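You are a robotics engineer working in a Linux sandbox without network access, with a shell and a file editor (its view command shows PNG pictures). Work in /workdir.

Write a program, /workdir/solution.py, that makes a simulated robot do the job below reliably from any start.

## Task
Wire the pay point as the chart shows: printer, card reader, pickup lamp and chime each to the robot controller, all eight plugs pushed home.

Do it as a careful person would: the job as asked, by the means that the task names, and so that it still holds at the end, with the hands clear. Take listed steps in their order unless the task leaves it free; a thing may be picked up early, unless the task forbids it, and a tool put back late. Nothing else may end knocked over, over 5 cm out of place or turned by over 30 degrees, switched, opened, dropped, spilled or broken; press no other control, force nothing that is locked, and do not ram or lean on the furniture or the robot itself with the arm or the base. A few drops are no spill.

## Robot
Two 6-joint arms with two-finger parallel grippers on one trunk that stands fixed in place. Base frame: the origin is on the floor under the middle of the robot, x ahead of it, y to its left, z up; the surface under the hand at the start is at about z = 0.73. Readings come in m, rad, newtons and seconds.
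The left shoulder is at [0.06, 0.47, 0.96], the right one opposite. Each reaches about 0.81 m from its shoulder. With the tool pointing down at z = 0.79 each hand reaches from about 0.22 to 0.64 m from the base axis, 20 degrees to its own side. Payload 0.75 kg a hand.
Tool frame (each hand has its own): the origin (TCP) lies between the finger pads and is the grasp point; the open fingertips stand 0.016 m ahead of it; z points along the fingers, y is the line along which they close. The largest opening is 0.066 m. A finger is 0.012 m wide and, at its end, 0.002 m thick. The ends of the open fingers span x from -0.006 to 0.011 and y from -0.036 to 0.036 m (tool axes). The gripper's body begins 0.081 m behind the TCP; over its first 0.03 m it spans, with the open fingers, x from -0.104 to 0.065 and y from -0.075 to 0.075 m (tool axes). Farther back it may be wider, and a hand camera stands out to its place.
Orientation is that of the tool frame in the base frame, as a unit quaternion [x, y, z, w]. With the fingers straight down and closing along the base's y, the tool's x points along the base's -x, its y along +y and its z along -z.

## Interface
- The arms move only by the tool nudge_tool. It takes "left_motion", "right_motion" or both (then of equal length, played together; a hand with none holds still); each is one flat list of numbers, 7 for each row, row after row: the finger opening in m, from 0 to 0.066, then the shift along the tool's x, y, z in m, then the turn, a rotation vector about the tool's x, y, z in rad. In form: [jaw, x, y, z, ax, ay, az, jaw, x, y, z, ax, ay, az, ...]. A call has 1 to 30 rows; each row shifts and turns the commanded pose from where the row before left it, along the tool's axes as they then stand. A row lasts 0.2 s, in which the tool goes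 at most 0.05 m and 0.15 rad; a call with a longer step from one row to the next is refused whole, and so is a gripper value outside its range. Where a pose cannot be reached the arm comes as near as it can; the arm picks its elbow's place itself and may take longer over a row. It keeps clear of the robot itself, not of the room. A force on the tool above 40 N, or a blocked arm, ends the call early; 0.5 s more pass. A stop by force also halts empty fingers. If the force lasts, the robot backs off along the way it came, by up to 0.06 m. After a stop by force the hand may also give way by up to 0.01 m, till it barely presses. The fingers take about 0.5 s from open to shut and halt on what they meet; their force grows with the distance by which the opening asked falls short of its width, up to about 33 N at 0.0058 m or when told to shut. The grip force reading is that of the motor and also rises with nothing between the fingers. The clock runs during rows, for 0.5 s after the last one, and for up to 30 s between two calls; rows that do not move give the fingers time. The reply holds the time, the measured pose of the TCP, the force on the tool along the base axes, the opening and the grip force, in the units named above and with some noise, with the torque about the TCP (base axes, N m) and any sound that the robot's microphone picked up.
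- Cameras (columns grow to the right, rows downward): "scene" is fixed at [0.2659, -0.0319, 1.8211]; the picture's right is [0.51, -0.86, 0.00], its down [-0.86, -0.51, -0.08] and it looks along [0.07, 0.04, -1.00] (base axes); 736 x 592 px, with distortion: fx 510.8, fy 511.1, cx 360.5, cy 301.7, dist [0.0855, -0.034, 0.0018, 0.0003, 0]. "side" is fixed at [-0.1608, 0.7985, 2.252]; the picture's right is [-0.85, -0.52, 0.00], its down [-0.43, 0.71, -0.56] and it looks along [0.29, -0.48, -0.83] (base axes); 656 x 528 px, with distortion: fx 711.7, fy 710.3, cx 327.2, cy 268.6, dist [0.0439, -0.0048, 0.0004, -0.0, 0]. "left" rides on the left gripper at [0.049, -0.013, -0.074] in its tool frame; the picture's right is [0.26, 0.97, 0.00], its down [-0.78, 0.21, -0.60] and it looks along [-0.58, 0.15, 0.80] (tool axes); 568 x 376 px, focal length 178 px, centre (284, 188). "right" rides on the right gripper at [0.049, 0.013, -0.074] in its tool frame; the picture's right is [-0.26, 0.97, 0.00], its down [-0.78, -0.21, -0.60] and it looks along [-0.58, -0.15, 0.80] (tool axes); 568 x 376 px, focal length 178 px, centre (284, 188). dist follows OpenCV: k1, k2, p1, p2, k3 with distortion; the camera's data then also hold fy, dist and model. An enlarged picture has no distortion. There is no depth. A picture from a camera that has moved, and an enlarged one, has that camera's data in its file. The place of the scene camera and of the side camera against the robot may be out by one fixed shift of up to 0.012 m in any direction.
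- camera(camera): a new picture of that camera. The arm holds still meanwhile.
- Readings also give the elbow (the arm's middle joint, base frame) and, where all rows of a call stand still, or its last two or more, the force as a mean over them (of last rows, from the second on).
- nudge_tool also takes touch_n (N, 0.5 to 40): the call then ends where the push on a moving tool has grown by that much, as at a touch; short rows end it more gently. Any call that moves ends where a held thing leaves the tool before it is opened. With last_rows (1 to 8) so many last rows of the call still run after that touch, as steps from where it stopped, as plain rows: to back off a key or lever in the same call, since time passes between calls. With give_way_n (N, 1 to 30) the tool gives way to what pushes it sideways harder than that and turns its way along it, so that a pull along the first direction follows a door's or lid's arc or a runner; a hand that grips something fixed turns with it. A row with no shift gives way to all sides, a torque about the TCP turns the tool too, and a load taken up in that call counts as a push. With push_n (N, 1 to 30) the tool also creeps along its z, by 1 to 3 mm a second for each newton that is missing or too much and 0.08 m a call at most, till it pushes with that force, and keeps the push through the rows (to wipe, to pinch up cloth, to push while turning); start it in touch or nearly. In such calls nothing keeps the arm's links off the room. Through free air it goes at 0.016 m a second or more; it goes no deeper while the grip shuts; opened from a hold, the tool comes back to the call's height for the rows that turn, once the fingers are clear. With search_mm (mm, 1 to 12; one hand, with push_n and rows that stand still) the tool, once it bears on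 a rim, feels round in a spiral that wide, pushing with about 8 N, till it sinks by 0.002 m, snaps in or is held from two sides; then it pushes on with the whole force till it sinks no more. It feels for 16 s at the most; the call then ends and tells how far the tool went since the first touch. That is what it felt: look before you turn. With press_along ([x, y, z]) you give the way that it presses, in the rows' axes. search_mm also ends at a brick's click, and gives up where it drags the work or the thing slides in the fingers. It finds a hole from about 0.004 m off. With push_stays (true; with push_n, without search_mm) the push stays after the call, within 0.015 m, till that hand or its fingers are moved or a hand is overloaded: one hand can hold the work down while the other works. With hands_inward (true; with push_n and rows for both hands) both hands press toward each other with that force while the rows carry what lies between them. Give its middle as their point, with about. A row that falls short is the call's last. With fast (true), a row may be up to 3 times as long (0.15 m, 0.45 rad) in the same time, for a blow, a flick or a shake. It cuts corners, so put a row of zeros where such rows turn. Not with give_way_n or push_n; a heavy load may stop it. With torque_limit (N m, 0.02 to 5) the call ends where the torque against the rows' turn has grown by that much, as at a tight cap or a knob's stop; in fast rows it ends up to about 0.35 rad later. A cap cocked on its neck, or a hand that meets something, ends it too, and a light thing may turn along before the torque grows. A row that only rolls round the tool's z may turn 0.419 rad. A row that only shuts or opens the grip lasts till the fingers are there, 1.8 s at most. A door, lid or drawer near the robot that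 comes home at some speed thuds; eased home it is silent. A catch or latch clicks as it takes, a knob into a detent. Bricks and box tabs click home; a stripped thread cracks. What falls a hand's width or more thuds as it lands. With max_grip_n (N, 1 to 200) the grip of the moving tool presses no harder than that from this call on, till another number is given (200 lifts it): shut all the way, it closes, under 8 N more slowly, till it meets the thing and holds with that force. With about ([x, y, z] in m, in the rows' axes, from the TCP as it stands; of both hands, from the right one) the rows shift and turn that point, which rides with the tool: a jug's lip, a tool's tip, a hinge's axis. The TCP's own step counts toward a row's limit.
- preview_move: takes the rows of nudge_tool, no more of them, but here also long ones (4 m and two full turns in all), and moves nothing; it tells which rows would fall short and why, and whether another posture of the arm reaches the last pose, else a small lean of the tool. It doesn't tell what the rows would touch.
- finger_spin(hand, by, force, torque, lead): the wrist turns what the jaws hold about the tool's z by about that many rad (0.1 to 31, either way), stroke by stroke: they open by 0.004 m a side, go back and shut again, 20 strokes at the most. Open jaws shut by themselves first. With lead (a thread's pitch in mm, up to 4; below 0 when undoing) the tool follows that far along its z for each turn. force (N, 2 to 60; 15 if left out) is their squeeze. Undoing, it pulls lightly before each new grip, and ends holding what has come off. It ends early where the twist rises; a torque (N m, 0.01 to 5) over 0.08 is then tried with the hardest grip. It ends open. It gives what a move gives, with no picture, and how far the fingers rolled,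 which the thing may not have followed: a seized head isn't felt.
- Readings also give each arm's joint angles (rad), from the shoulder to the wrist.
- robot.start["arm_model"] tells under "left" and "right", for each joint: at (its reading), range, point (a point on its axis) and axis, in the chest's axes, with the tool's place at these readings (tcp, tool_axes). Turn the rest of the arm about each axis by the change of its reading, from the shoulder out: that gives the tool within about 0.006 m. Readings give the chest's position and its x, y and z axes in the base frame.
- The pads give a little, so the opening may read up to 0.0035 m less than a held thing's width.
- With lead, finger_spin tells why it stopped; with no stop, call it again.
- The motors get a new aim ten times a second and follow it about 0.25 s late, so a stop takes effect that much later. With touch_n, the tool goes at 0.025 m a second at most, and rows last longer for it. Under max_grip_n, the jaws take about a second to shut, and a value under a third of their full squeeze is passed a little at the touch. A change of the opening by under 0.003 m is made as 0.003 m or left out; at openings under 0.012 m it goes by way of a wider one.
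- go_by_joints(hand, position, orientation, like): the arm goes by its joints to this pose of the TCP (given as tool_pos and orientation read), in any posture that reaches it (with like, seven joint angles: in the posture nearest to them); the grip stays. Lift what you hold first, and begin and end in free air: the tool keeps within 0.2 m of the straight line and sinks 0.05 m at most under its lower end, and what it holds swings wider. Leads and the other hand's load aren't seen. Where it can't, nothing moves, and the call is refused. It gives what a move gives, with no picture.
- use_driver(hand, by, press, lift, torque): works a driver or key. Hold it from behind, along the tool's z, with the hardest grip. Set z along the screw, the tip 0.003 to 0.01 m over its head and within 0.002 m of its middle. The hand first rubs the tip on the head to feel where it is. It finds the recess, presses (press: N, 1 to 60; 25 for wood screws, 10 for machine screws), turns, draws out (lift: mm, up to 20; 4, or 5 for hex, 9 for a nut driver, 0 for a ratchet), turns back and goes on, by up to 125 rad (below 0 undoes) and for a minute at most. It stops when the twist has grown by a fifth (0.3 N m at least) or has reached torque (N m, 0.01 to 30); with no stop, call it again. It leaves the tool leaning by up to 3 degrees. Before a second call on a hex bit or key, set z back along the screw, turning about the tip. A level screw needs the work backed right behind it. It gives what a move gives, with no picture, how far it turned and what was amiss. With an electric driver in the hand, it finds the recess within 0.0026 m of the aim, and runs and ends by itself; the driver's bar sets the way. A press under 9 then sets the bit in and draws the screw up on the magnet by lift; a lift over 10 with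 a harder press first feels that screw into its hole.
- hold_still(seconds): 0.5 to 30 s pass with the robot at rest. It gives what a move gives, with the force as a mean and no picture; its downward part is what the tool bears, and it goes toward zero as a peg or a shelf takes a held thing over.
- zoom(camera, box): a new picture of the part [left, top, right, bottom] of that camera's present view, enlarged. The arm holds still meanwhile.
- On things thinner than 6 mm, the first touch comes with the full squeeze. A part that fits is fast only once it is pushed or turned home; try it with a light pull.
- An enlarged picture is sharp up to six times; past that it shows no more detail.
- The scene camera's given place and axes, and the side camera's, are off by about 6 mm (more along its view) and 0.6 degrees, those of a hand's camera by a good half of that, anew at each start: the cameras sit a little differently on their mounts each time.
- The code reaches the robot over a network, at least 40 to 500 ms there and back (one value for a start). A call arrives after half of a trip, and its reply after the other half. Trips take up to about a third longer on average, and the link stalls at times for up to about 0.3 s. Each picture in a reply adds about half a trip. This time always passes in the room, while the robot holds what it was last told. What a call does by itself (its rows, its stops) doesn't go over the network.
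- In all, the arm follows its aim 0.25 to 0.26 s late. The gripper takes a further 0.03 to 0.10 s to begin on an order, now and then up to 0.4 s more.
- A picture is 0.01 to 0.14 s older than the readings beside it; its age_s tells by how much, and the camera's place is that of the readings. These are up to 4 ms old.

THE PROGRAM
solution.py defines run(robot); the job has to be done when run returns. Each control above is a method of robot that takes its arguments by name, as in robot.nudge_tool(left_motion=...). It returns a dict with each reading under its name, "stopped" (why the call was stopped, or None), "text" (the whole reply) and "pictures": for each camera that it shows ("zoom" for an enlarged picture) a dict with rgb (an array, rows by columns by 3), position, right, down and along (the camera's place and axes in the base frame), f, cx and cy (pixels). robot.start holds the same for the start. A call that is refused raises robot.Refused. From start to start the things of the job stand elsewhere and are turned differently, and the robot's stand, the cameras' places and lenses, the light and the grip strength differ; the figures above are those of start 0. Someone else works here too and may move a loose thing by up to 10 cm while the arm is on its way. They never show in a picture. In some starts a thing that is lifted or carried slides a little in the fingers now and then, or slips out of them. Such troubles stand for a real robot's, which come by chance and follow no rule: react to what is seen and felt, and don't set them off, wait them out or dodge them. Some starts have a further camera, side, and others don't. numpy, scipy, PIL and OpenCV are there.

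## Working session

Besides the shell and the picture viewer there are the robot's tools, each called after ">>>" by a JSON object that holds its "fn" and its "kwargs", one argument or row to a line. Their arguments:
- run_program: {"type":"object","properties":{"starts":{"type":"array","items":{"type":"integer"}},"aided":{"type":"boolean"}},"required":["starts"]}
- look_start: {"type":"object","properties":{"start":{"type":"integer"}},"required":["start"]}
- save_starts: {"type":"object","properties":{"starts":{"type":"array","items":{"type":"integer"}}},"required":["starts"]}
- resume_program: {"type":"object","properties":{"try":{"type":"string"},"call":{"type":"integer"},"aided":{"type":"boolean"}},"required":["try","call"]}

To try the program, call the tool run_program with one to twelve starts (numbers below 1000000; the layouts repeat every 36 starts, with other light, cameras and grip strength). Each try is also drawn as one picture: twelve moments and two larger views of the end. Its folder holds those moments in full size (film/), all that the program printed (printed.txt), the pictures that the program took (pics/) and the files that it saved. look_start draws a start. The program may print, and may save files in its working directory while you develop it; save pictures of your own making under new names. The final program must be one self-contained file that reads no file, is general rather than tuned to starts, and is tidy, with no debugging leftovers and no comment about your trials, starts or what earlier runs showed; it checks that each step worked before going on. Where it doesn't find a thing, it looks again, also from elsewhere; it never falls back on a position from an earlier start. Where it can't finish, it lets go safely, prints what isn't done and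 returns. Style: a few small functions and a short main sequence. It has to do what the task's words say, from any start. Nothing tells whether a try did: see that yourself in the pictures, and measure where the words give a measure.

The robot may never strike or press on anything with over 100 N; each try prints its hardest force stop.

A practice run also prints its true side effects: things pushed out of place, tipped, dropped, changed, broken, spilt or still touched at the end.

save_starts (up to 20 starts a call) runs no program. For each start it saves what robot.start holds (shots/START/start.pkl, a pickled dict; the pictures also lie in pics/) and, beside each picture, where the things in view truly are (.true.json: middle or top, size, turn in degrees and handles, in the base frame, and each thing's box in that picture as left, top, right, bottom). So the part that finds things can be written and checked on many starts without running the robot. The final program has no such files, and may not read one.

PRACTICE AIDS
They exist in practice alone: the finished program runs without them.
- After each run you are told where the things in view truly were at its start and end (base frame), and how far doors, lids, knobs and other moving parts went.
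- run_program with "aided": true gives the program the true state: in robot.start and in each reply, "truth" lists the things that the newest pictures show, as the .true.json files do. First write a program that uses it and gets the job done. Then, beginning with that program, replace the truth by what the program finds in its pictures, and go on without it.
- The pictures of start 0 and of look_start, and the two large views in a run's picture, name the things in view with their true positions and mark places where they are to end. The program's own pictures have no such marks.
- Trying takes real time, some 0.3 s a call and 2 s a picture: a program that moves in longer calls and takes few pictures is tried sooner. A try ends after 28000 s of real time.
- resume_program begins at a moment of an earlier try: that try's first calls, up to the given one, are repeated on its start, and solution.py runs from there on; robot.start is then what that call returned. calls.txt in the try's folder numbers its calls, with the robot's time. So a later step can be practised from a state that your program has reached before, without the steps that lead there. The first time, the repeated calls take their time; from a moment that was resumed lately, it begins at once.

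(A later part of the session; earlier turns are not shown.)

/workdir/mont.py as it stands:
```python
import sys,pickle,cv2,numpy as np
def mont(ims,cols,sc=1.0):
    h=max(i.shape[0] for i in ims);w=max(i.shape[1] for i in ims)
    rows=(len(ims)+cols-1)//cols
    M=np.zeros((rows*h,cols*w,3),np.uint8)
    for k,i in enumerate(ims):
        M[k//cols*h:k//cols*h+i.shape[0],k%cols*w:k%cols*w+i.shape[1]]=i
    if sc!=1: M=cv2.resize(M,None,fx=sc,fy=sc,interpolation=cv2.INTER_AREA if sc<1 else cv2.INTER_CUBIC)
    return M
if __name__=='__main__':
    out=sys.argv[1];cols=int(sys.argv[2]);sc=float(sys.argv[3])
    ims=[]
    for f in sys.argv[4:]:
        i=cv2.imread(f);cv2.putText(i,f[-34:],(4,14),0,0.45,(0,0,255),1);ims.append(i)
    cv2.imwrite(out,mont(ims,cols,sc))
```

```bash
cd /workdir && cat src/d_arm.py src/dev.py src/exp3.py ld.py
```

```text
# ---------------------------------------------------------------- the arms

ROW_GUESS = np.array([0.55, -0.04, 0.73])
# What an arm learns about itself, with the spread it starts from.
JOINT, ROW, MOUNT, SLACK = slice(0, 6), slice(6, 12), slice(12, 18), slice(18, 24)
SPREAD = np.r_[[0.05] * 6, 0.04, 0.08, 0.01, 0.002, 0.002, 0.03, [0.005] * 3, [0.006] * 3, [0.0008] * 3, [0.003] * 3]
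# How far a joint's command can turn back before friction lets the joint follow (rad).
PLAY = np.array([0.02, 0.03, 0.025, 0.02, 0.02, 0.02])
OPEN = 0.066


def hand_pose(place, heading, tilt):
    """The tool with its fingers leaning by tilt from straight down toward heading."""
    return frame(place, Z * heading) @ frame(turn=Y * (np.pi - tilt))


def finger(side, jaw, length=14):
    """The wedge at a finger's end, in the tool's frame."""
    rings = [[x, side * (jaw / 2 / MM + y), 16 - back] for back in (0, length)
             for x in (7.5 + 0.18 * back, -2.5 - 0.16 * back) for y in (0, 1.5 + 0.47 * back)]
    return np.array(rings) * MM


class Arm:
    """One arm with its camera. It moves in the row's frame and learns how its readings err."""
    USED = [0, 1, 3, 4, 5, 6]

    def __init__(self, robot, side, faces):
        self.robot, self.side, self.faces = robot, side, faces
        start, model = robot.start, robot.start["arm_model"][side]
        chest = frame(start["chest position"], Rotation.from_matrix(np.transpose(start["chest axes"])).as_rotvec())
        self.zero, self.limits = np.array(model["at"])[self.USED], np.array(model["range"])[self.USED]
        self.points = carry(chest, np.array(model["point"])[self.USED])
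        self.axes = np.array(model["axis"])[self.USED] @ chest[:3, :3].T
        self.axes /= norm(self.axes, axis=1)[:, None]
        self.rest = chest @ frame(model["tcp"], Rotation.from_matrix(np.transpose(model["tool_axes"])).as_rotvec())
        self.belief, self.cov = np.zeros(len(SPREAD)), np.diag(SPREAD ** 2)
        self.jaw = OPEN
        self.read(start)
        self.mount = inv(self.chain(self.q)[0]) @ View(start["pictures"][side]).pose
        self.located_at = self.q

    def chain(self, q):
        """The tool's pose in the base frame as the motors have it, and its Jacobian."""
        pose, axes, points = np.eye(4), np.empty((6, 3)), np.empty((6, 3))
        for i, (axis, point, angle) in enumerate(zip(self.axes, self.points, q - self.zero)):
            axes[i], points[i] = pose[:3, :3] @ axis, carry(pose, point)
            joint = frame(turn=axis * angle)
            joint[:3, 3] = point - joint[:3, :3] @ point
            pose = pose @ joint
        pose = pose @ self.rest
        return pose, np.r_[np.cross(axes, pose[:3, 3] - points).T, axes.T]

    def unchain(self, pose, q):
        """The joint angles near q that give this pose in the base frame, or None."""
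        for _ in range(40):
            now, jacobian = self.chain(q)
            error = (step(now, pose).reshape(2, 3) @ now[:3, :3].T).ravel()
            if abs(error).max() < 1e-5:
                return q
            change = np.linalg.solve(jacobian.T @ jacobian + 1e-6 * np.eye(6), jacobian.T @ error)
            q = q + change * min(1, 0.3 / abs(change).max())
        return None

    def tool(self, q=None, belief=None):
        """Where the tool truly is."""
        q, belief = self.q if q is None else q, self.belief if belief is None else belief
        return inv(frame(ROW_GUESS) @ offset(belief[ROW])) @ self.chain(q + belief[JOINT])[0] @ offset(belief[SLACK])

    def eye(self, q=None, belief=None):
        belief = self.belief if belief is None else belief
        return self.tool(q, belief) @ offset(belief[MOUNT]) @ self.mount

    def joints(self, pose):
        """The joint angles, with the wrist bent the usual way, that truly put the tool at pose, or None."""
        target = frame(ROW_GUESS) @ offset(self.belief[ROW]) @ pose @ inv(offset(self.belief[SLACK]))
        q = self.unchain(target, np.array([0.7, 0.4, 1.8, 0, 0.9, 0.7]))
        if q is None:
            return None
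        if q[4] < 0:
            q = q + [0, 0, 0, np.pi, -2 * q[4], np.pi]
        q = (q - self.belief[JOINT] + np.pi) % (2 * np.pi) - np.pi
        return q if ((q > self.limits[:, 0] + 0.06) & (q < self.limits[:, 1] - 0.06)).all() else None

    def read(self, reply):
        def reading(name):
            return np.array(reply[f"{self.side}_{name}"])

        q = reading("joint angles")[self.USED]
        exact = self.unchain(frame(reading("tool_pos"), Rotation.from_quat(reading("orientation")).as_rotvec()), q)
        self.q = q if exact is None else exact
        self.width, self.force, self.reply = float(reading("width")), reading("ft_force"), reply

    def play(self, path, **options):
        """Shifts the command as the tool would move through these joint angles; False if it was stopped."""
        poses = [self.chain(q)[0] for q in [self.q, *path]]
        rows = [[self.jaw, *step(a, b)] for a, b in zip(poses, poses[1:])]
        for first in range(0, len(rows), 30):
            motion = {f"{self.side}_motion": np.ravel(rows[first:first + 30]).tolist()}
            self.read(self.robot.nudge_tool(**motion, **options))
            if self.reply["stopped"]:
                return False
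        return True

    def glide(self, goal, stride=0.035, **options):
        """Takes the tool along a straight line toward these joint angles. Friction may leave it short."""
        start, end = self.chain(self.q)[0][:3, 3], self.chain(goal)[0][:3, 3]
        turn = abs(goal - self.q)
        path = []
        count = int(max(norm(end - start), (turn.sum() + turn[3:].max()) / 7.5, turn.sum() / 3.8 * (stride > 0.02)) / stride) + 1
        for share in np.arange(1, count + 1) / count:
            q = self.q + (goal - self.q) * share
            for _ in range(3):
                pose, jacobian = self.chain(q)
                arm, miss = jacobian[:3, :3], start + (end - start) * share - pose[:3, 3]
                q[:3] += np.linalg.solve(arm.T @ arm + 1e-3 * np.eye(3), arm.T @ miss)
            path.append(q)
        if not self.play(path + path[-1:], **options):
            raise Trouble(f"the {self.side} hand was stopped: {self.reply['stopped']}")

    def angles(self, pose):
        q = self.joints(pose)
        if q is None:
            raise Trouble(f"the {self.side} hand cannot reach {pose[:3, 3].round(2)}")
        return q

    def go(self, pose, stride=0.035):
        goal = self.angles(pose)
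        for _ in range(3):
            self.glide(goal, stride)
            if norm((self.tool() - pose)[:3, 3]) < 0.008:
                break

    def approach(self, pose, way, gap, run_up, stride):
        """Moves to gap short of pose along way, each joint short by a share of its play, so that none has to turn back."""
        goal = self.angles(pose)
        sense = np.sign(goal - self.angles(frame(-0.01 * way) @ pose))
        self.glide(self.angles(frame(-gap * way) @ pose) - sense * PLAY * run_up, stride)

    def grip(self, jaw, **options):
        self.jaw = jaw
        self.play([self.q] * 3, **options)

    def look(self, point, times):
        """A picture round a point, enlarged so many times."""
        whole = View(self.robot.start["pictures"][self.side])
        size = np.array(whole.grey.shape[::-1])
        half = size / times / 2
        middle = np.clip(whole.project(point, self.eye()), half, size - half)
        box = np.r_[middle - half, middle + half].round().astype(int).tolist()
        view = View(self.robot.zoom(camera=self.side, box=box)["pictures"]["zoom"])
        q = self.unchain(view.pose @ inv(self.mount), self.q)
        view.q = self.q if q is None else q
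        view.pose = self.eye(view.q)
        return view

    def find_fingers(self):
        """Learns how the camera sits on the hand from the outline of the open fingers."""
        self.grip(OPEN)
        q = self.q
        view = self.look(carry(self.tool(), Z * 0.012), 2.6)
        self.mount = inv(self.chain(q)[0]) @ self.chain(view.q)[0] @ self.mount
        dark = cv2.GaussianBlur(view.grey, (0, 0), 1)
        shift, cov = np.zeros(3), np.eye(3) * 0.005 ** 2
        for reach in (40, 30, 20, 10, 5, 3):
            view.pose = frame(shift) @ self.mount
            parts = [outline(view, finger(side, OPEN), np.eye(4), 80) for side in (-1, 1)]
            points, normals = (np.concatenate(both) for both in zip(*parts))
            steps = np.arange(-reach, reach + 0.1, 0.5)
            lines = sample(dark, view.project(points)[:, None] + normals[:, None] * steps[:, None])
            along, strength = strongest(np.gradient(lines, axis=1) * (lines.cumsum(1) / np.arange(1, len(steps) + 1) < 110), steps)
            good = (strength > 5) & (points[:, 2] > 0.003) & view.sees(points)
            pixels = view.project(points) + normals * along[:, None]

            def errors(trial):
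                return ((view.project(points, frame(trial) @ self.mount) - pixels) * normals).sum(1)[good] * 6 / reach

            shift = estimate(errors, shift, cov)[0]
        if (abs(errors(shift)) < 2).sum() < 60:
            return False
        self.belief[MOUNT][:3] = shift
        self.cov[MOUNT, MOUNT] = self.pivot_cov()
        return True

    @staticmethod
    def pivot_cov():
        return np.diag(np.r_[[0.0002] * 3, [0.006] * 3] ** 2)

    def locate(self, view):
        """Corrects the belief by the lettering in a picture; False if too little of it shows."""
        keep = np.ones(len(SPREAD))
        keep[SLACK] = np.exp(-norm(view.q - self.located_at) / 0.5)
        mean, cov = self.belief * keep, self.cov * np.outer(keep, keep) + np.diag(SPREAD ** 2 * (1.01 - keep ** 2) * (np.arange(24) >= 18))

        def fit(found, noise, guess):
            result = estimate(lambda b: (view.project(found[:, :3], self.eye(view.q, b)) - found[:, 3:]).ravel() / noise, mean, cov, guess)
            view.pose = self.eye(view.q, result[0])
            return result

        lost = self.cov[ROW, ROW][1, 1] > 0.04 ** 2
        best, known = (0, []), self.eye(view.q, mean)
        middle = np.array([0, known[1, 3], 0.04])
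        for scale, roll in [(s, r) for s in (0.85, 1, 1.18) for r in (-0.07, 0, 0.07)] if lost else [(1, 0)]:
            view.pose = frame(middle, X * roll) @ frame((known[:3, 3] - middle) * scale - known[:3, 3]) @ known
            best = max(best, self.faces.search(view, (150, 60) if lost else (20, 20)), key=lambda result: result[0])
        view.pose, belief = known, mean
        if len(best[1]) >= 2:
            belief = fit(best[1], 6, mean)[0]
        for reach in (3, 1.2, 0.8):
            found = self.faces.match(view, reach)
            if len(found) < (15 if lost else 6):
                view.pose = self.eye(view.q)
                return False
            belief, spread = fit(found, 0.5, belief)
        self.belief, self.cov, self.located_at = belief, spread, view.q
        view.found = found
        return True


import pickle, time
np.set_printoptions(precision=2, suppress=True, linewidth=200)
LOG = []
TEXT = []
say = print
def print(*a):
    TEXT.append(" ".join(str(x) for x in a))


class Spy:
    def __init__(s, robot):
        s.robot, s.start, s.Refused, s.n, s.truth = robot, robot.start, robot.Refused, 0, robot.start.get("truth")

    def __getattr__(s, name):
        def call(**k):
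            r = getattr(s.robot, name)(**k)
            s.n += 1
            if r.get("truth"): s.truth = r["truth"]
            LOG.append(dict(n=s.n, call=name, args=k, reply={a: b for a, b in r.items() if a != "pictures"}))
            if r.get("stopped"): print("   STOP", s.n, r["stopped"])
            return r
        return call


def note(**k):
    LOG.append(k)


_look = Arm.look
def look(self, point, times, tag=""):
    v = _look(self, point, times)
    note(view=self.robot.n, tag=tag, side=self.side, rgb=v.rgb.astype(np.uint8), lens=v.lens, q=v.q, pose=v.pose, tool=self.tool(v.q), belief=self.belief.copy(), cov=self.cov.copy(), mount=self.mount, width=self.width, truth=self.robot.truth)
    v.note = LOG[-1]
    return v
Arm.look = look
_locate = Arm.locate
def locate(self, v):
    before = v.pose; t = time.time()
    ok = _locate(self, v)
    d = step(self.tool(v.q), before @ inv(offset(self.belief[MOUNT]) @ self.mount))
    print("   locate", self.side, self.robot.n, ok and (len(v.found), round(float(np.median(norm(v.project(v.found[:, :3]) - v.found[:, 3:], axis=1))), 2)), d[:3] * 1000, np.degrees(d[3:]), "%.1fs" % (time.time() - t))
    v.note.update(pose=v.pose, tool=self.tool(v.q), belief=self.belief.copy(), ok=ok, found=ok and v.found)
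    return ok
Arm.locate = locate


def run(robot):
    import traceback
    try:
        main(Spy(robot))
    except Exception:
        say(traceback.format_exc()[-600:]); print(traceback.format_exc())
    pickle.dump(LOG, open("log.pkl", "wb"))
    open("log.txt", "w").write("\n".join(TEXT) + "\n")


def info(a, tag):
    r = a.reply
    print(tag, "n", a.robot.n, "tcp", a.tool()[:3, 3] * 1000, "F", a.force, "T", np.array(r[a.side + "_torque"]), "w", a.width, r[a.side + "_grip_force"], "lag", a.lag * 1000,
          [l for l in r["text"].split("\n") if not l.startswith(("left_", "right_", "chest", "time_s"))])


def grasp_pose(lead, plug, tilt, height):
    heading = np.arctan2(plug[1, 0], plug[0, 0])
    pose = hand_pose([0, 0, 0], heading, tilt)
    low = carry(pose, [7.5 * MM, 0, 16 * MM])
    pose[:3, 3] = carry(plug, [-lead.length * 0.6, 0, 0]) * [1, 1, 0] + Z * height - low
    return pose


def one(a, other, lead, socket, tilt, mode):
    sg = 1 if a.side == "left" else -1
    y = SOCKETS[socket][0] * MM
    a.grip(OPEN)
    a.go(hand_pose([-0.26, 0.2 * sg, 0.29], 0, np.radians(20)))
    found = [p for p in find_plugs(a.look([-0.13, 0.2 * sg, 0], 1.6, "survey"), lead, a.table) if p[0] > 0.6 and p[2][0, 3] < 0.0 and p[2][0, 0] > -0.3]
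    print("found", [(round(p[0], 2), p[2][:3, 3] * 1000) for p in found])
    found = [p for p in found if all(abs(p[2][1, 3] - d) > 0.06 or p[2][0, 3] < -0.05 for d in DONE.get(lead.colour, []))]
    plug = min(found, key=lambda p: abs(p[2][1, 3] - y))[2]
    for h, within in ((0.05, 0.004), (0.017, 0.002)):
        a.go(grasp_pose(lead, plug, tilt, h), within)
        a.locate(a.look([0, plug[1, 3], 0.03], 2, "row"))
        new, q = fit_plug(a.look(carry(plug, [-0.015, 0, 0]), 3.5, "lying " + lead.colour), lead, a.table, plug, LYING)
        print("lying", step(plug, new) * 1000, q); plug = new
        LOG[-1]["plug"] = plug
        if h > 0.03: a.grip(0.036)
    for h in (0.004, 0.002, 0, -0.002):
        a.glide(a.joints(grasp_pose(lead, plug, tilt, h)))
        info(a, "down %.0f low %.1f" % (h * 1000, carry(a.tool(), [7.5 * MM, 0, 16 * MM])[2] * 1000))
    a.grip(0)
    info(a, "shut")
    held = inv(a.tool()) @ plug
    print("held", held[:3, 3] * 1000)
    centre = hand_pose([0, 0, 0], 0, tilt); held[:3, :3] = centre[:3, :3].T; held[1, 3] = 0
    a.look(carry(a.tool() @ held, [-0.008, 0, 0]), 4, "grasped " + lead.colour); LOG[-1]["held"] = held
    a.go(frame([-0.02, 0, 0.05]) @ a.tool(), stride=0.02)
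    info(a, "lifted")
    a.look(carry(a.tool() @ held, [-0.008, 0, 0]), 4, "lifted " + lead.colour); LOG[-1]["held"] = held
    home = frame([0, y, SOCKET_HEIGHT * MM])
    a.go(frame([-0.05, 0, 0.01]) @ home @ inv(held), 0.003, stride=0.025)
    for gap in (0.02, 0.008, 0.002):
        a.go(frame([-gap - lead.reach, 0, 0]) @ home @ inv(held), 0.0008)
        a.locate(a.look(home[:3, 3] - [0, 0, 0.01], 2, "row"))
        a.look(carry(a.tool() @ held, [-0.003, 0, 0]), 4, "standoff " + lead.colour); LOG[-1]["held"] = held
        print("gap", gap, step(home, a.tool() @ held) * 1000)
    info(a, "before")
    if mode == "search":
        a.play([a.q + a.lag] * 3, push_n=20, search_mm=4, press_along=held[:3, 0].tolist())
        info(a, "search"); print(step(home, a.tool() @ held) * 1000)
    else:
        base = a.q + a.lag
        for d in (0.003, 0.006, 0.01, 0.014, 0.018, 0.022, 0.026, 0.03):
            pose = a.chain(base)[0] @ frame(held[:3, 0] * d)
            a.play([a.unchain(pose, base)] * 2)
            info(a, "push %.0f" % (d * 1000)); print("     ", step(home, a.tool() @ held) * 1000)
            if a.reply["stopped"] or abs(a.force[0]) > 25: break
    a.locate(a.look(home[:3, 3] - [0, 0, 0.01], 2, "row pushed"))
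    a.look(carry(a.tool() @ held, [-0.003, 0, 0]), 4, "pushed " + lead.colour); LOG[-1]["held"] = held
    a.robot.camera(camera="scene")
    print([t for t in a.robot.truth if t["name"] == lead.colour + " plug"])
    a.play([a.unchain(a.chain(a.q + a.lag)[0] @ frame(held[:3, 0] * -0.004), a.q)] * 2); info(a, "back4")
    a.play([a.unchain(a.chain(a.q + a.lag)[0] @ frame(held[:3, 0] * -0.004), a.q)] * 2); info(a, "back8")
    a.grip(0.03); info(a, "open")
    a.lag = LAG_MIDDLE.copy()
    a.glide(a.joints(frame([-0.03, 0, 0.05]) @ a.tool()))
    a.look(home[:3, 3], 2.5, "after " + lead.colour)
    DONE.setdefault(lead.colour, []).append(y)


DONE = {}
def main(robot):
    faces = Faces()
    arms = [Arm(robot, s, faces) for s in ("left", "right")]
    for a, sg in zip(arms, (1, -1)):
        a.go(hand_pose([-0.22, 0.25 * sg, 0.16], 0, 0))
        print(a.side, "fingers", a.find_fingers(), a.belief[MOUNT] * 1000, a.q)
        a.table = np.median(LOG[-1]["rgb"][:120].reshape(-1, 3), 0)
        for p, t, y in (([-0.17, 0.25, 0.17], 35, 0), ([-0.14, 0.1, 0.12], 40, 0)):
            a.go(hand_pose(np.array(p) * [1, sg, 1], np.radians(y * sg), np.radians(t)))
            a.locate(a.look([0, p[1] * sg, 0.035], 2, "row"))
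        a.go(hand_pose([-0.26, 0.35 * sg, 0.29], 0, np.radians(20)))
    L, R = arms
    for a, o, lead, s, tilt, mode in ((L, R, LEADS[0], 0, 22, "search"), (L, R, LEADS[0], 1, 35, "plain"), (R, L, LEADS[2], 0, 22, "plain"), (R, L, LEADS[2], 1, 35, "search")):
        try:
            print("=====", lead.colour, lead.sockets[s], mode)
            one(a, o, lead, lead.sockets[s], np.radians(tilt), mode)
        except (Trouble, ValueError) as e:
            print("FAILED", repr(e))
        a.go(hand_pose([-0.26, 0.35 * (1 if a is L else -1), 0.29], 0, np.radians(20)))
import pickle,glob,numpy as np,cv2
from mont import mont
np.set_printoptions(precision=2,suppress=True,linewidth=200)
def load(run,s): return pickle.load(open(f'/workdir/runs/{run:03d}_start{s}/log.pkl','rb'))
def views(L,tag=None,side=None): return [r for r in L if 'view' in r and (tag is None or r['tag']==tag) and (side is None or r['side']==side)]
def show(ims,cols,sc=1.0,fn='v/a.png'): cv2.imwrite('/workdir/'+fn,mont([np.ascontiguousarray(i[...,::-1]).astype(np.uint8) for i in ims],cols,sc))
def lab(i,t,rot=False):
    i=np.ascontiguousarray(i[::-1,::-1] if rot else i).astype(np.uint8).copy();cv2.putText(i,str(t),(4,16),0,0.55,(255,0,255),1,cv2.LINE_AA);return i
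def mk(r,S):
    v=S.View.__new__(S.View);v.rgb=r['rgb'].astype(np.float32);v.grey=v.rgb.mean(2);v.pose=r['pose'].copy();v.lens=r['lens'];v.q=r['q'];v.note={};return v
```

```bash
cd /workdir && cat fing.py fing2.py t3.py t1.py mont.py; ls runs; ls runs/007_start0; cat runs/007_start0/log.txt | cut -c1-260 | head -70
```

```text
import sys,json,pickle
exec(open('src/a_geometry.py').read())
from geo import start
from mont import mont
np.set_printoptions(precision=2,suppress=True,linewidth=200)
def finger(s,sg,jaw):
    xa,xb,t,ka,kb,kt,ki,ko=s;L=14
    P=np.array([[xa,0,16],[xa,t,16],[xb,0,16],[xa+ka*L,ki*L,16-L],[xa+ko*L,t+kt*L,16-L],[xb-kb*L,ki*L,16-L]])*MM
    P[:,1]=sg*(P[:,1]+jaw/2);return P
def edges(v,P,N,reach):
    uv=v.project(P);s=np.arange(-reach,reach+.1,0.5)
    pr=sample(cv2.GaussianBlur(v.grey,(0,0),1),uv[:,None]+N[:,None]*s[:,None])
    g=np.gradient(pr,axis=1)*(pr<170)
    k=np.clip(g.argmax(1),1,len(s)-2);i=np.arange(len(k));a,b,c=g[i,k-1],g[i,k],g[i,k+1]
    d=s[k]+0.25*(a-c)/np.minimum(a-2*b+c,-1e-6)
    return uv+N*d[:,None],(b>6)&(b>=a)&(b>=c)&v.sees(P)
sets=[]
for st,run,h,ns in((0,'005_start0','left',(4,8)),(0,'005_start0','right',(17,20)),(20,'005_start20','left',(4,8)),(20,'005_start20','right',(16,19))):
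    S=start(st);T=frame(S[h+'_tool_pos'],Rotation.from_quat(S[h+'_orientation']).as_rotvec());M=inv(T)@View(S['pictures'][h]).pose
    vs=[]
    for n,jaw in zip(ns,(.066,.03)):
        p=json.load(open(f'runs/{run}/pics/{n:03d}_zoom.json'));p['rgb']=cv2.imread(f'runs/{run}/pics/{n:03d}_zoom.png')[...,::-1]
        v=View(p);v.pose=M;vs.append((v,jaw))
    sets.append((M,vs))
x=np.r_[7.5,-2.5,1.5,.18,.18,.47,0.05,.18,[-2,-2,-4],[0,3,6],np.zeros(6)]
for reach in(50,30,20,10,5,3,3):
    obs=[]
    for k,(M,vs) in enumerate(sets):
        for v,jaw in vs:
            v.pose=frame(x[8+3*k:11+3*k]*MM)@M
            for sg in(-1,1):
                C=finger(x[:8],sg,jaw);P,N=outline(v,C,np.eye(4),80);uv,ok=edges(v,P,N,reach);ok&=P[:,2]>0.003
                # barycentric tie to the shape
                W=[]
                for p in P[ok]:
                    best=min(((norm(C[a]+(C[b]-C[a])*(t:=np.clip((p-C[a])@(C[b]-C[a])/norm(C[b]-C[a])**2,0,1))-p),a,b,t) for a in range(6) for b in range(a)))
                    w=np.zeros(6);w[best[1]]=1-best[3];w[best[2]]=best[3];W.append(w)
                if W: obs.append((k,M,v,jaw,sg,np.array(W),uv[ok],N[ok]))
    def f(x): return np.concatenate([((v.project(W@finger(x[:8],sg,jaw),frame(x[8+3*k:11+3*k]*MM)@M)-uv)*N).sum(1) for k,M,v,jaw,sg,W,uv,N in obs])
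    x,_=estimate(lambda x:f(x)/(reach/6),x,np.diag(np.r_[.001,[.3,.3],[.03]*5,[3]*12]**2));print(reach,x,np.median(abs(f(x))),len(f(x)))
ims=[]
for k,(M,vs) in enumerate(sets):
    for v,jaw in vs:
        i=v.rgb[...,::-1].astype(np.uint8).copy()
        for sg in(-1,1):
            P,N=outline(v,finger(x[:8],sg,jaw),np.eye(4),80)
            for u in v.project(P): cv2.circle(i,(int(round(u[0])),int(round(u[1]))),1,(0,0,255),-1)
        ims.append(i)
cv2.imwrite('v/b.png',mont(ims,3))
from ld import *
import core as S,geo
from core import *
class R: pass
ims=[]
for s,h in((0,'left'),(0,'right'),(5,'left'),(5,'right')):
    r=views(load(7,s),'',h)[0];ims.append(r['rgb'])
show(ims,2)
from ld import *
import core as S
from core import *
ims=[]
G=frame([0,0,0.004])
for s in (5,0):
  L=load(7,s);tables={h:np.median(views(L,'',h)[0]['rgb'][:120].reshape(-1,3),0) for h in('left','right')}
  for r in views(L):
    t=r['tag'].split()
    if len(t)<2 or t[0] not in('lying','grasped','lifted','standoff'): continue
    lead=[l for l in LEADS if l.colour==t[1]][0];v=mk(r,S);v.pose=G@v.pose;tool=G@r['tool']
    if t[0]=='lying': P=G@r['plug'];hid=[];sp=np.array([.004,.004,.004,.01,.01,.2]);last=None
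    else:
        P=tool@(r['held'] if last is None else last)
        if last is None: P[2,3]=lead.height/2
        hid=[carry(tool,finger(k,lead.width,40)) for k in(-1,1)];sp=np.array([.004,.002,.004,.02,.1,.02])
    for k in range(2): P,q=fit_plug(v,lead,tables[r['side']],P,sp,hid)
    h=inv(tool)@P
    if t[0]!='lying': last=h
    print(s,r['view'],r['tag'],'%.2f'%q,P[:3,3]*1000,np.degrees(Rotation.from_matrix(P[:3,:3]).as_rotvec()),'' if t[0]=='lying' else ('held',h[:3,3]*1000,np.degrees(np.arctan2(h[2,0],-h[0,0])).round(2)))
    if s==5 and (t[0]=='grasped' or (t[0]=='standoff' and r['view']%8==3) or t[0]=='lifted'):
        i=r['rgb'].copy()
        for part in(lead.body,lead.tip,lead.boot): cv2.polylines(i,[cv2.convexHull((v.project(carry(P,part))*16).round().astype(np.int32))],True,(255,0,255),1,cv2.LINE_AA,4)
        for u in v.dbg[0][v.dbg[1]]: cv2.circle(i,tuple(u.round().astype(int).tolist()),1,(255,255,0),-1)
        for f in hid: cv2.polylines(i,[cv2.convexHull((v.project(f)).round().astype(np.int32))],True,(0,255,255))
        ims.append(lab(i,(r['view'],r['tag']),1))
show(ims[:9],3)
from ld import *
import core as S,geo,time
class R: pass
ims=[]
for s in [0,1,2,3,5,6,7,8,9,10,11,12]:
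    L=load(6,s);T=[t for t in L[0]['reply'].get('truth',[])] or None
    import json
    T=json.load(open(f'shots/{s}/pics/000_scene.true.json'))['things']
    for h in('left','right'):
        r=views(L,'survey2',h)[0];v=mk(r,S);table=np.median(v.rgb[:200].reshape(-1,3),0)
        row=S.ROW_GUESS+r['belief'][6:9];i=r['rgb'].copy();out=[]
        for lead in S.LEADS:
            for sc,q,P in S.find_plugs(v,lead,table):
                c=S.carry(P,[(lead.reach-lead.length-0.01)/2,0,0])+row
                t=min((t for t in T if t['name']==lead.colour+' plug'),key=lambda t:np.linalg.norm(t['centre']-c))
                e=(c-t['centre'])[:2]*1000;a=(np.degrees(np.arctan2(P[1,0],P[0,0]))-t['yaw']-90+180)%360-180
                out.append(f'{lead.colour[0]} {sc:.2f} {q:.2f} ({e[0]:.0f},{e[1]:.0f},{a:.0f})')
                for part in(lead.body,lead.tip):
                    cv2.polylines(i,[cv2.convexHull(v.project(S.carry(P,part)).round().astype(np.int32))],True,(255,0,255))
        for d in S.device_solids(): cv2.polylines(i,[cv2.convexHull(v.project(d).round().astype(np.int32))],True,(0,255,255))
        print(s,h[0],' | '.join(out));ims.append(lab(i,(s,h),1))
show(ims[:12],3)
import sys,pickle,cv2,numpy as np
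def mont(ims,cols,sc=1.0):
    h=max(i.shape[0] for i in ims);w=max(i.shape[1] for i in ims)
    rows=(len(ims)+cols-1)//cols
    M=np.zeros((rows*h,cols*w,3),np.uint8)
    for k,i in enumerate(ims):
        M[k//cols*h:k//cols*h+i.shape[0],k%cols*w:k%cols*w+i.shape[1]]=i
    if sc!=1: M=cv2.resize(M,None,fx=sc,fy=sc,interpolation=cv2.INTER_AREA if sc<1 else cv2.INTER_CUBIC)
    return M
if __name__=='__main__':
    out=sys.argv[1];cols=int(sys.argv[2]);sc=float(sys.argv[3])
    ims=[]
    for f in sys.argv[4:]:
        i=cv2.imread(f);cv2.putText(i,f[-34:],(4,14),0,0.45,(0,0,255),1);ims.append(i)
    cv2.imwrite(out,mont(ims,cols,sc))
003_start0
004_start18
004_start24
004_start4
005_start0
005_start20
006_start0
006_start1
006_start10
006_start11
006_start12
006_start2
006_start3
006_start5
006_start6
006_start7
006_start8
006_start9
007_start0
007_start5
calls.txt
film
film.png
log.pkl
log.txt
pics
printed.txt
solution.py
left fingers False [0. 0. 0. 0. 0. 0.] [0.76 0.21 1.91 0.   1.03 0.76]
   locate left 4 (31, 0.1) [  8.03 -17.06  -4.86] [ 0.67 -1.71  4.16] 0.6s
   locate left 6 (41, 0.1) [-1.74  1.42  1.  ] [-0.08  0.2   0.06] 0.2s
right fingers True [0.49 3.3  5.78 0.   0.   0.  ] [0.59 0.06 2.11 0.   0.99 0.59]
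   locate right 11 (34, 0.1) [ 1.87 -8.27 -5.4 ] [ 0.47 -0.27  0.06] 0.6s
   locate right 13 (46, 0.13) [ 0.87  0.37 -2.3 ] [-0.25 -0.18  0.17] 0.2s
===== blue printer NET search
found [(np.float64(0.9), array([-36.73,  41.67,   6.66])), (np.float64(0.87), array([-76.1 , 199.23,   6.71]))]
   locate left 19 (22, 0.16) [ 0.76  0.56 -0.26] [-0.11 -0.   -0.08] 0.1s
lying [ 3.59  1.08 -4.6  53.78 -7.77 20.74] 0.8715596330275229
   locate left 25 (10, 0.15) [-0.02 -0.11 -0.09] [ 0.01  0.01 -0.01] 0.1s
lying [ 0.83  0.18 -0.53  8.1  -6.34 -1.4 ] 0.8796296296296297
down 4 low 6.4 n 27 tcp [-87.07 197.68  24.04] F [-0.9  2.9  1.1] T [0.05 0.06 0.01] w 0.036 0.0 lag [-5.64 10.96 -9.27 -7.7  -9.95 11.78] ["left joints allow a turn about the tool's z of: [4.363, -1.571]"]
down 2 low 0.5 n 28 tcp [-90.99 195.66  18.18] F [-0.1 -0.5  0.6] T [-0.01 -0.02 -0.02] w 0.036 0.1 lag [ 3.51  6.08  6.22 -3.4  -0.98  2.58] ["left joints allow a turn about the tool's z of: [4.363, -1.571]"]
down 0 low 0.1 n 29 tcp [-89.76 196.52  17.71] F [-2.7  2.4  1.7] T [-0.02  0.02 -0.03] w 0.036 0.0 lag [ -8.68   6.52  -6.3  -10.53   0.73   4.5 ] ["left joints allow a turn about the tool's z of: [4.363, -1.571]"]
down -2 low -0.2 n 30 tcp [-88.41 196.52  17.48] F [-6.5  2.7 13.5] T [-0.17  0.1  -0.07] w 0.0352 0.1 lag [ -8.73   9.76  13.99 -12.93 -11.36  17.17] ["left joints allow a turn about the tool's z of: [4.363, -1.571]"]
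shut n 31 tcp [-87.85 195.66  17.69] F [-2.4  0.5 10.4] T [0.01 0.11 0.  ] w 0.0138 33.2 lag [-8.87 10.76 11.63 -8.17 -3.26 13.55] ["left joints allow a turn about the tool's z of: [4.363, -1.571]"]
held [-9.39  1.94 21.2 ]
lifted n 33 tcp [-111.17  195.22   63.76] F [ 2.1 -2.1 -2.1] T [-0.04 -0.03  0.02] w 0.0138 32.9 lag [  2.81 -31.28  12.05   5.32   0.58 -11.63] ["left joints allow a turn about the tool's z of: [4.363, -1.571]"]
   locate left 42 False [ 0. -0.  0.] [-0. -0. -0.] 0.0s
gap 0.02 [-32.3   -1.65   0.79   5.39  -5.17  -8.51]
   locate left 50 False [-0. -0.  0.] [-0.  0. -0.] 0.0s
gap 0.008 [-22.72  -2.65  -1.18   2.12   1.29  -7.6 ]
   locate left 58 False [0. 0. 0.] [-0. -0. -0.] 0.0s
gap 0.002 [-16.78  -2.43   0.1    6.16   1.45 -11.3 ]
before n 59 tcp [-33.41 321.46  54.25] F [ 2.6 -1.3 -1. ] T [ 0.04 -0.02  0.03] w 0.0138 33.0 lag [  1.85 -22.35  10.79  -3.44 -11.43  10.07] ["left joints allow a turn about the tool's z of: [3.84, -2.269]"]
search n 60 tcp [-28.01 321.46  56.98] F [-8.6 -1.4 -6.1] T [-0.11  0.22 -0.06] w 0.0138 33.1 lag [ 18.93 -32.41  54.07 -96.36 -54.31 138.57] ["left joints allow a turn about the tool's z of: [3.665, -2.269]", 'the left tool went since the first touch: [0.0004
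[-11.93  -2.9    2.29   5.13  33.88 -39.36]
   locate left 61 (9, 0.13) [ 0.04 -0.87 -0.36] [ 0.01 -0.01  0.03] 0.1s
[{'name': 'blue plug', 'centre': [0.493, -0.005, 0.737], 'size': [0.015, 0.014, 0.053], 'yaw': -125.0, 'tilt': 90, 'foot_top_z': [0.73, 0.744]}, {'name': 'blue plug', 'centre': [0.513, 0.271, 0.776], 'size': [0.015, 0.014, 0.053], 'yaw': -92.0, 'tilt': 88, 'fo
back4 n 64 tcp [-27.52 321.79  56.36] F [-5.5 -3.8 -7.7] T [-0.03  0.31 -0.03] w 0.0138 33.0 lag [  22.14  -40.62   71.79 -102.19  -64.16  143.  ] ["left joints allow a turn about the tool's z of: [3.665, -2.269]"]
back8 n 65 tcp [-27.8  322.81  56.14] F [-0.1 -3.5 -3.4] T [ 0.01  0.16 -0.01] w 0.0138 32.7 lag [ 25.73 -45.76  78.81 -94.97 -59.09 145.09] ["left joints allow a turn about the tool's z of: [3.665, -2.269]"]
open n 66 tcp [-19.96 330.83  63.61] F [ 1.8 -0.5 -1.4] T [ 0.01  0.02 -0.01] w 0.0298 0.0 lag [ 47.59 -30.96  76.32 -88.71 -46.19 145.16] ["left joints allow a turn about the tool's z of: [3.665, -2.269]"]
===== blue controller NET plain
found [(np.float64(0.95), array([-40.78,  38.42,   6.7 ])), (np.float64(0.85), array([-22.72, 335.56,   6.65]))]
   locate left 74 (24, 0.16) [-0.14 -0.38 -0.27] [-0.01 -0.15  0.  ] 0.1s
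lying [ 5.29  3.01 -4.25 48.76  0.28 14.26] 0.6090909090909091
   locate left 78 (13, 0.08) [ 0.04  0.27 -0.16] [ 0.01 -0.01 -0.02] 0.1s
lying [  1.05  -0.11  -0.45 -18.05 -11.88 -11.71] 0.6788990825688074
down 4 low 4.8 n 80 tcp [-48.74  48.18  22.19] F [-2.4  2.1  1.1] T [0.04 0.   0.03] w 0.0358 0.1 lag [ -8.68   0.8    4.6    9.03 -16.56 -17.83] ["left joints allow a turn about the tool's z of: [3.491, -2.443]"]
down 2 low 3.4 n 81 tcp [-48.72  47.6   20.75] F [ 1.8 -3.4 -1.6] T [0.06 0.03 0.01] w 0.0358 0.0 lag [ -5.71 -26.04  19.08  -3.8   -0.45   7.8 ] ["left joints allow a turn about the tool's z of: [3.491, -2.443]"]
down 0 low -1.1 n 82 tcp [-51.87  49.13  16.31] F [1.4 0.9 2.2] T [-0.04  0.01 -0.03] w 0.0358 0.0 lag [ 6.72  4.73 12.43 -0.92  3.75 11.79] ["left joints allow a turn about the tool's z of: [3.491, -2.443]"]
down -2 low -1.5 n 83 tcp [-51.77  49.3   15.95] F [-4.3  4.3 10.6] T [ 0.18 -0.04  0.14] w 0.0359 0.3 lag [-8.99  9.09 10.18 -3.86 -9.48 10.05] ["left joints allow a turn about the tool's z of: [3.491, -2.443]"]
shut n 84 tcp [-46.86  52.13  16.06] F [-3.2  2.9  6.7] T [0.11 0.02 0.02] w 0.0139 32.8 lag [ 0.44  7.   13.13 -5.63 -5.   16.22] ["left joints allow a turn about the tool's z of: [3.491, -2.443]"]
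held [-7.62 -4.75 22.56]
lifted n 86 tcp [-71.    51.51  62.04] F [ 2.1 -2.  -2.2] T [-0.03 -0.07 -0.08] w 0.0139 32.9 lag [  2.86 -29.    14.57 -14.54  -6.98  14.17] ["left joints allow a turn about the tool's z of: [3.665, -2.443]"]
   locate left 96 (19, 0.15) [ 0.43  0.62 -0.15] [-0.02  0.03  0.02] 0.1s
gap 0.02 [-32.31   0.58  -1.38   2.1   -1.26   0.52]
   locate left 104 (20, 0.16) [-0.07  0.06  0.21] [ 0.02 -0.02 -0.01] 0.1s
gap 0.008 [-24.64  -3.97  -0.9   -9.79   3.8   -3.98]
   locate left 112 (19, 0.15) [ 0.12  0.07 -0.02] [ 0.01 -0.    0.  ] 0.1s
gap 0.002 [-20.15  -3.35  -2.8   -1.48   7.77 -12.16]
before n 113 tcp [-39.22  75.51  49.45] F [ 0.4 -0.7  0. ] T [ 0.09 -0.02 -0.02] w 0.0138 33.5 lag [ 1.9   8.28  1.87 -0.17  1.28 11.52] ["left joints allow a turn about the tool's z of: [4.363, -1.745]"]
push 3 n 114 tcp [-40.44  74.36  47.78] F [-3.   3.7  1.2] T [-0.05 -0.03 -0.03] w 0.0138 32.8 lag [-3.5  11.33 -8.17 -3.82  3.19  3.74] ["left joints allow a turn about the tool's z of: [4.189, -1.745]"]
      [-21.46  -4.51  -4.59  -3.95  14.16 -10.9 ]
push 6 n 115 tcp [-38.64  72.    48.17] F [-1.5  3.2  0.4] T [0.   0.02 0.01] w 0.0138 33.3 lag [-6.9   9.58 -3.32 -5.88  1.25  5.09] ["left joints allow a turn about the tool's z of: [4.189, -1.745]"]
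      [-19.67  -6.94  -4.21  -5.46  14.37 -13.81]
push 10 n 116 tcp [-34.76  72.56  48.26] F [-2.6  3.4  1.4] T [-0.01  0.01  0.01] w 0.0138 33.0 lag [-6.24 12.37 -9.01 -4.19  3.24  1.21] ["left joints allow a turn about the tool's z of: [4.189, -1.745]"]
      [-15.78  -6.37  -4.12  -6.32  14.43 -12.22]
push 14 n 117 tcp [-32.37  71.51  47.54] F [-3.7  4.1  1.8] T [-0.03  0.    0.  ] w 0.0138 32.8 lag [ -9.44  12.01 -11.14  -1.97   2.7    0.39] ["left joints allow a turn about the tool's z of: [4.189, -1.745]"]
      [-13.4   -7.44  -4.84  -3.45  14.57 -15.82]
push 18 n 118 tcp [-32.42  68.78  47.05] F [-8.9  6.7  3.2] T [ 0.02 -0.06  0.1 ] w 0.0138 33.0 lag [-15.6   11.78  -9.27 -12.12  -4.     4.63] ["left joints allow a turn about the tool's z of: [4.189, -1.745]"]
      [-13.58 -10.21  -5.49  -3.01  23.11 -18.33]
push 22 n 119 tcp [-32.52  66.13  45.96] F [-9.4  5.3  2.6] T [ 0.03 -0.01  0.07] w 0.0138 32.7 lag [-22.44  14.16 -17.35 -12.24  -0.66   1.5 ] ["left joints allow a turn about the tool's z of: [4.189, -1.745]"]
      [-13.72 -12.99  -6.63  -3.27  25.78 -24.88]
push 26 n 120 tcp [-32.35  63.12  43.77] F [-11.2   6.8   2.7] T [0.04 0.03 0.09] w 0.0138 33.3 lag [-28.8   10.08 -14.58 -18.31  -4.19   3.29] ["left joints allow a turn about the tool's z of: [4.189, -1.745]"]
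      [-13.65 -16.06  -8.94  -2.23  32.36 -29.2 ]
push 30 n 121 tcp [-32.2   60.42  41.97] F [-14.4   7.2   2.9] T [0.01 0.   0.16] w 0.0138 32.8 lag [-35.47   6.19 -11.   -22.69 -10.95   2.87] ["left joints allow a turn about the tool's z of: [4.189, -1.745]"]
      [-13.58 -18.77 -10.86   0.18  38.35 -31.16]
   locate left 122 (13, 0.17) [ 0.23  0.13 -0.03] [-0.01  0.01  0.03] 0.1s
```

View /workdir/start0/pics/000_scene.png

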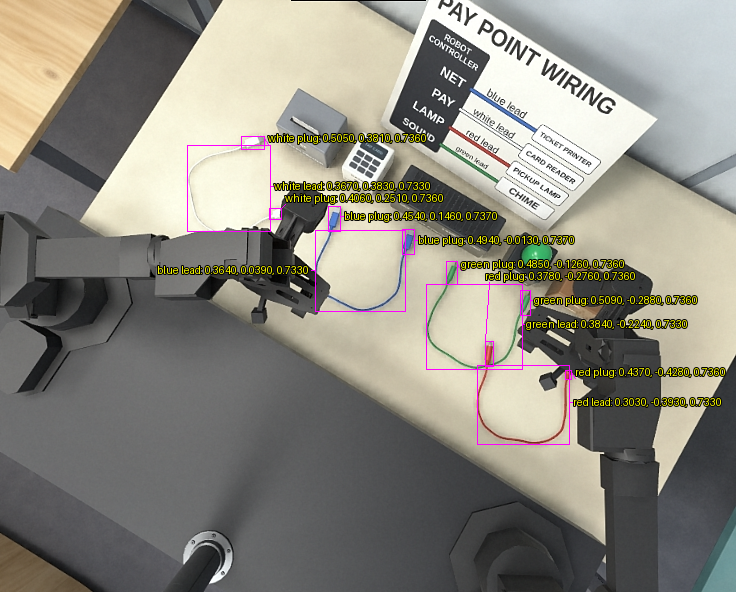

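```bash
cd /workdir && python fing.py 2>&1 | tail -2; cat geo.py | head -30; python fing2.py
```

```text
3 [ 7.5  -2.56  1.6   0.18  0.33  0.48  0.09  0.19 -1.82 -2.17 -4.92  0.68  3.34  5.68 -3.02  3.47  8.61  3.31  1.35 -3.34] 0.32751381368528604 648
3 [ 7.5  -2.54  1.6   0.18  0.34  0.47  0.09  0.19 -1.81 -2.17 -4.94  0.68  3.34  5.67 -3.01  3.47  8.61  3.34  1.36 -3.34] 0.30466755195316236 632
import numpy as np, cv2, pickle, json
from scipy.spatial.transform import Rotation as Rot
def camR(p): return np.array([p['right'],p['down'],p['along']],float).T
def K(p): return np.array([[p['f'],0,p['cx']],[0,p.get('fy',p['f']),p['cy']],[0,0,1.]])
def proj(p,X):
    X=np.atleast_2d(X).astype(float)
    Y=(X-np.array(p['position']))@camR(p)
    x,y=Y[:,0]/Y[:,2],Y[:,1]/Y[:,2]
    if 'dist' in p:
        k1,k2,p1,p2,k3=p['dist'];r=x*x+y*y;g=1+k1*r+k2*r*r
        x,y=x*g+2*p1*x*y+p2*(r+2*x*x),y*g+p1*(r+2*y*y)+2*p2*x*y
    return np.c_[p['cx']+p['f']*x,p['cy']+p.get('fy',p['f'])*y]
def ray(p,uv):
    uv=np.atleast_2d(uv).astype(float)
    n=cv2.undistortPoints(uv[:,None],K(p),np.array(p.get('dist',np.zeros(5)),float))[:,0]
    return np.c_[n,np.ones(len(n))]@camR(p).T
def onz(p,uv,z):
    d=ray(p,uv);o=np.array(p['position'])
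    return o+d*((z-o[2])/d[:,2])[:,None]
def start(s): return pickle.load(open(f'/workdir/shots/{s}/start.pkl','rb'))
def ortho(p,z,x0=0.2,x1=0.85,y0=-0.6,y1=0.6,res=0.001):
    xs=np.arange(x1,x0,-res);ys=np.arange(y1,y0,-res)
    X,Y=np.meshgrid(xs,ys,indexing='ij')
    uv=proj(p,np.c_[X.ravel(),Y.ravel(),np.full(X.size,z)]).reshape(*X.shape,2).astype(np.float32)
    return cv2.remap(p['rgb'],uv[...,0],uv[...,1],cv2.INTER_CUBIC)
```

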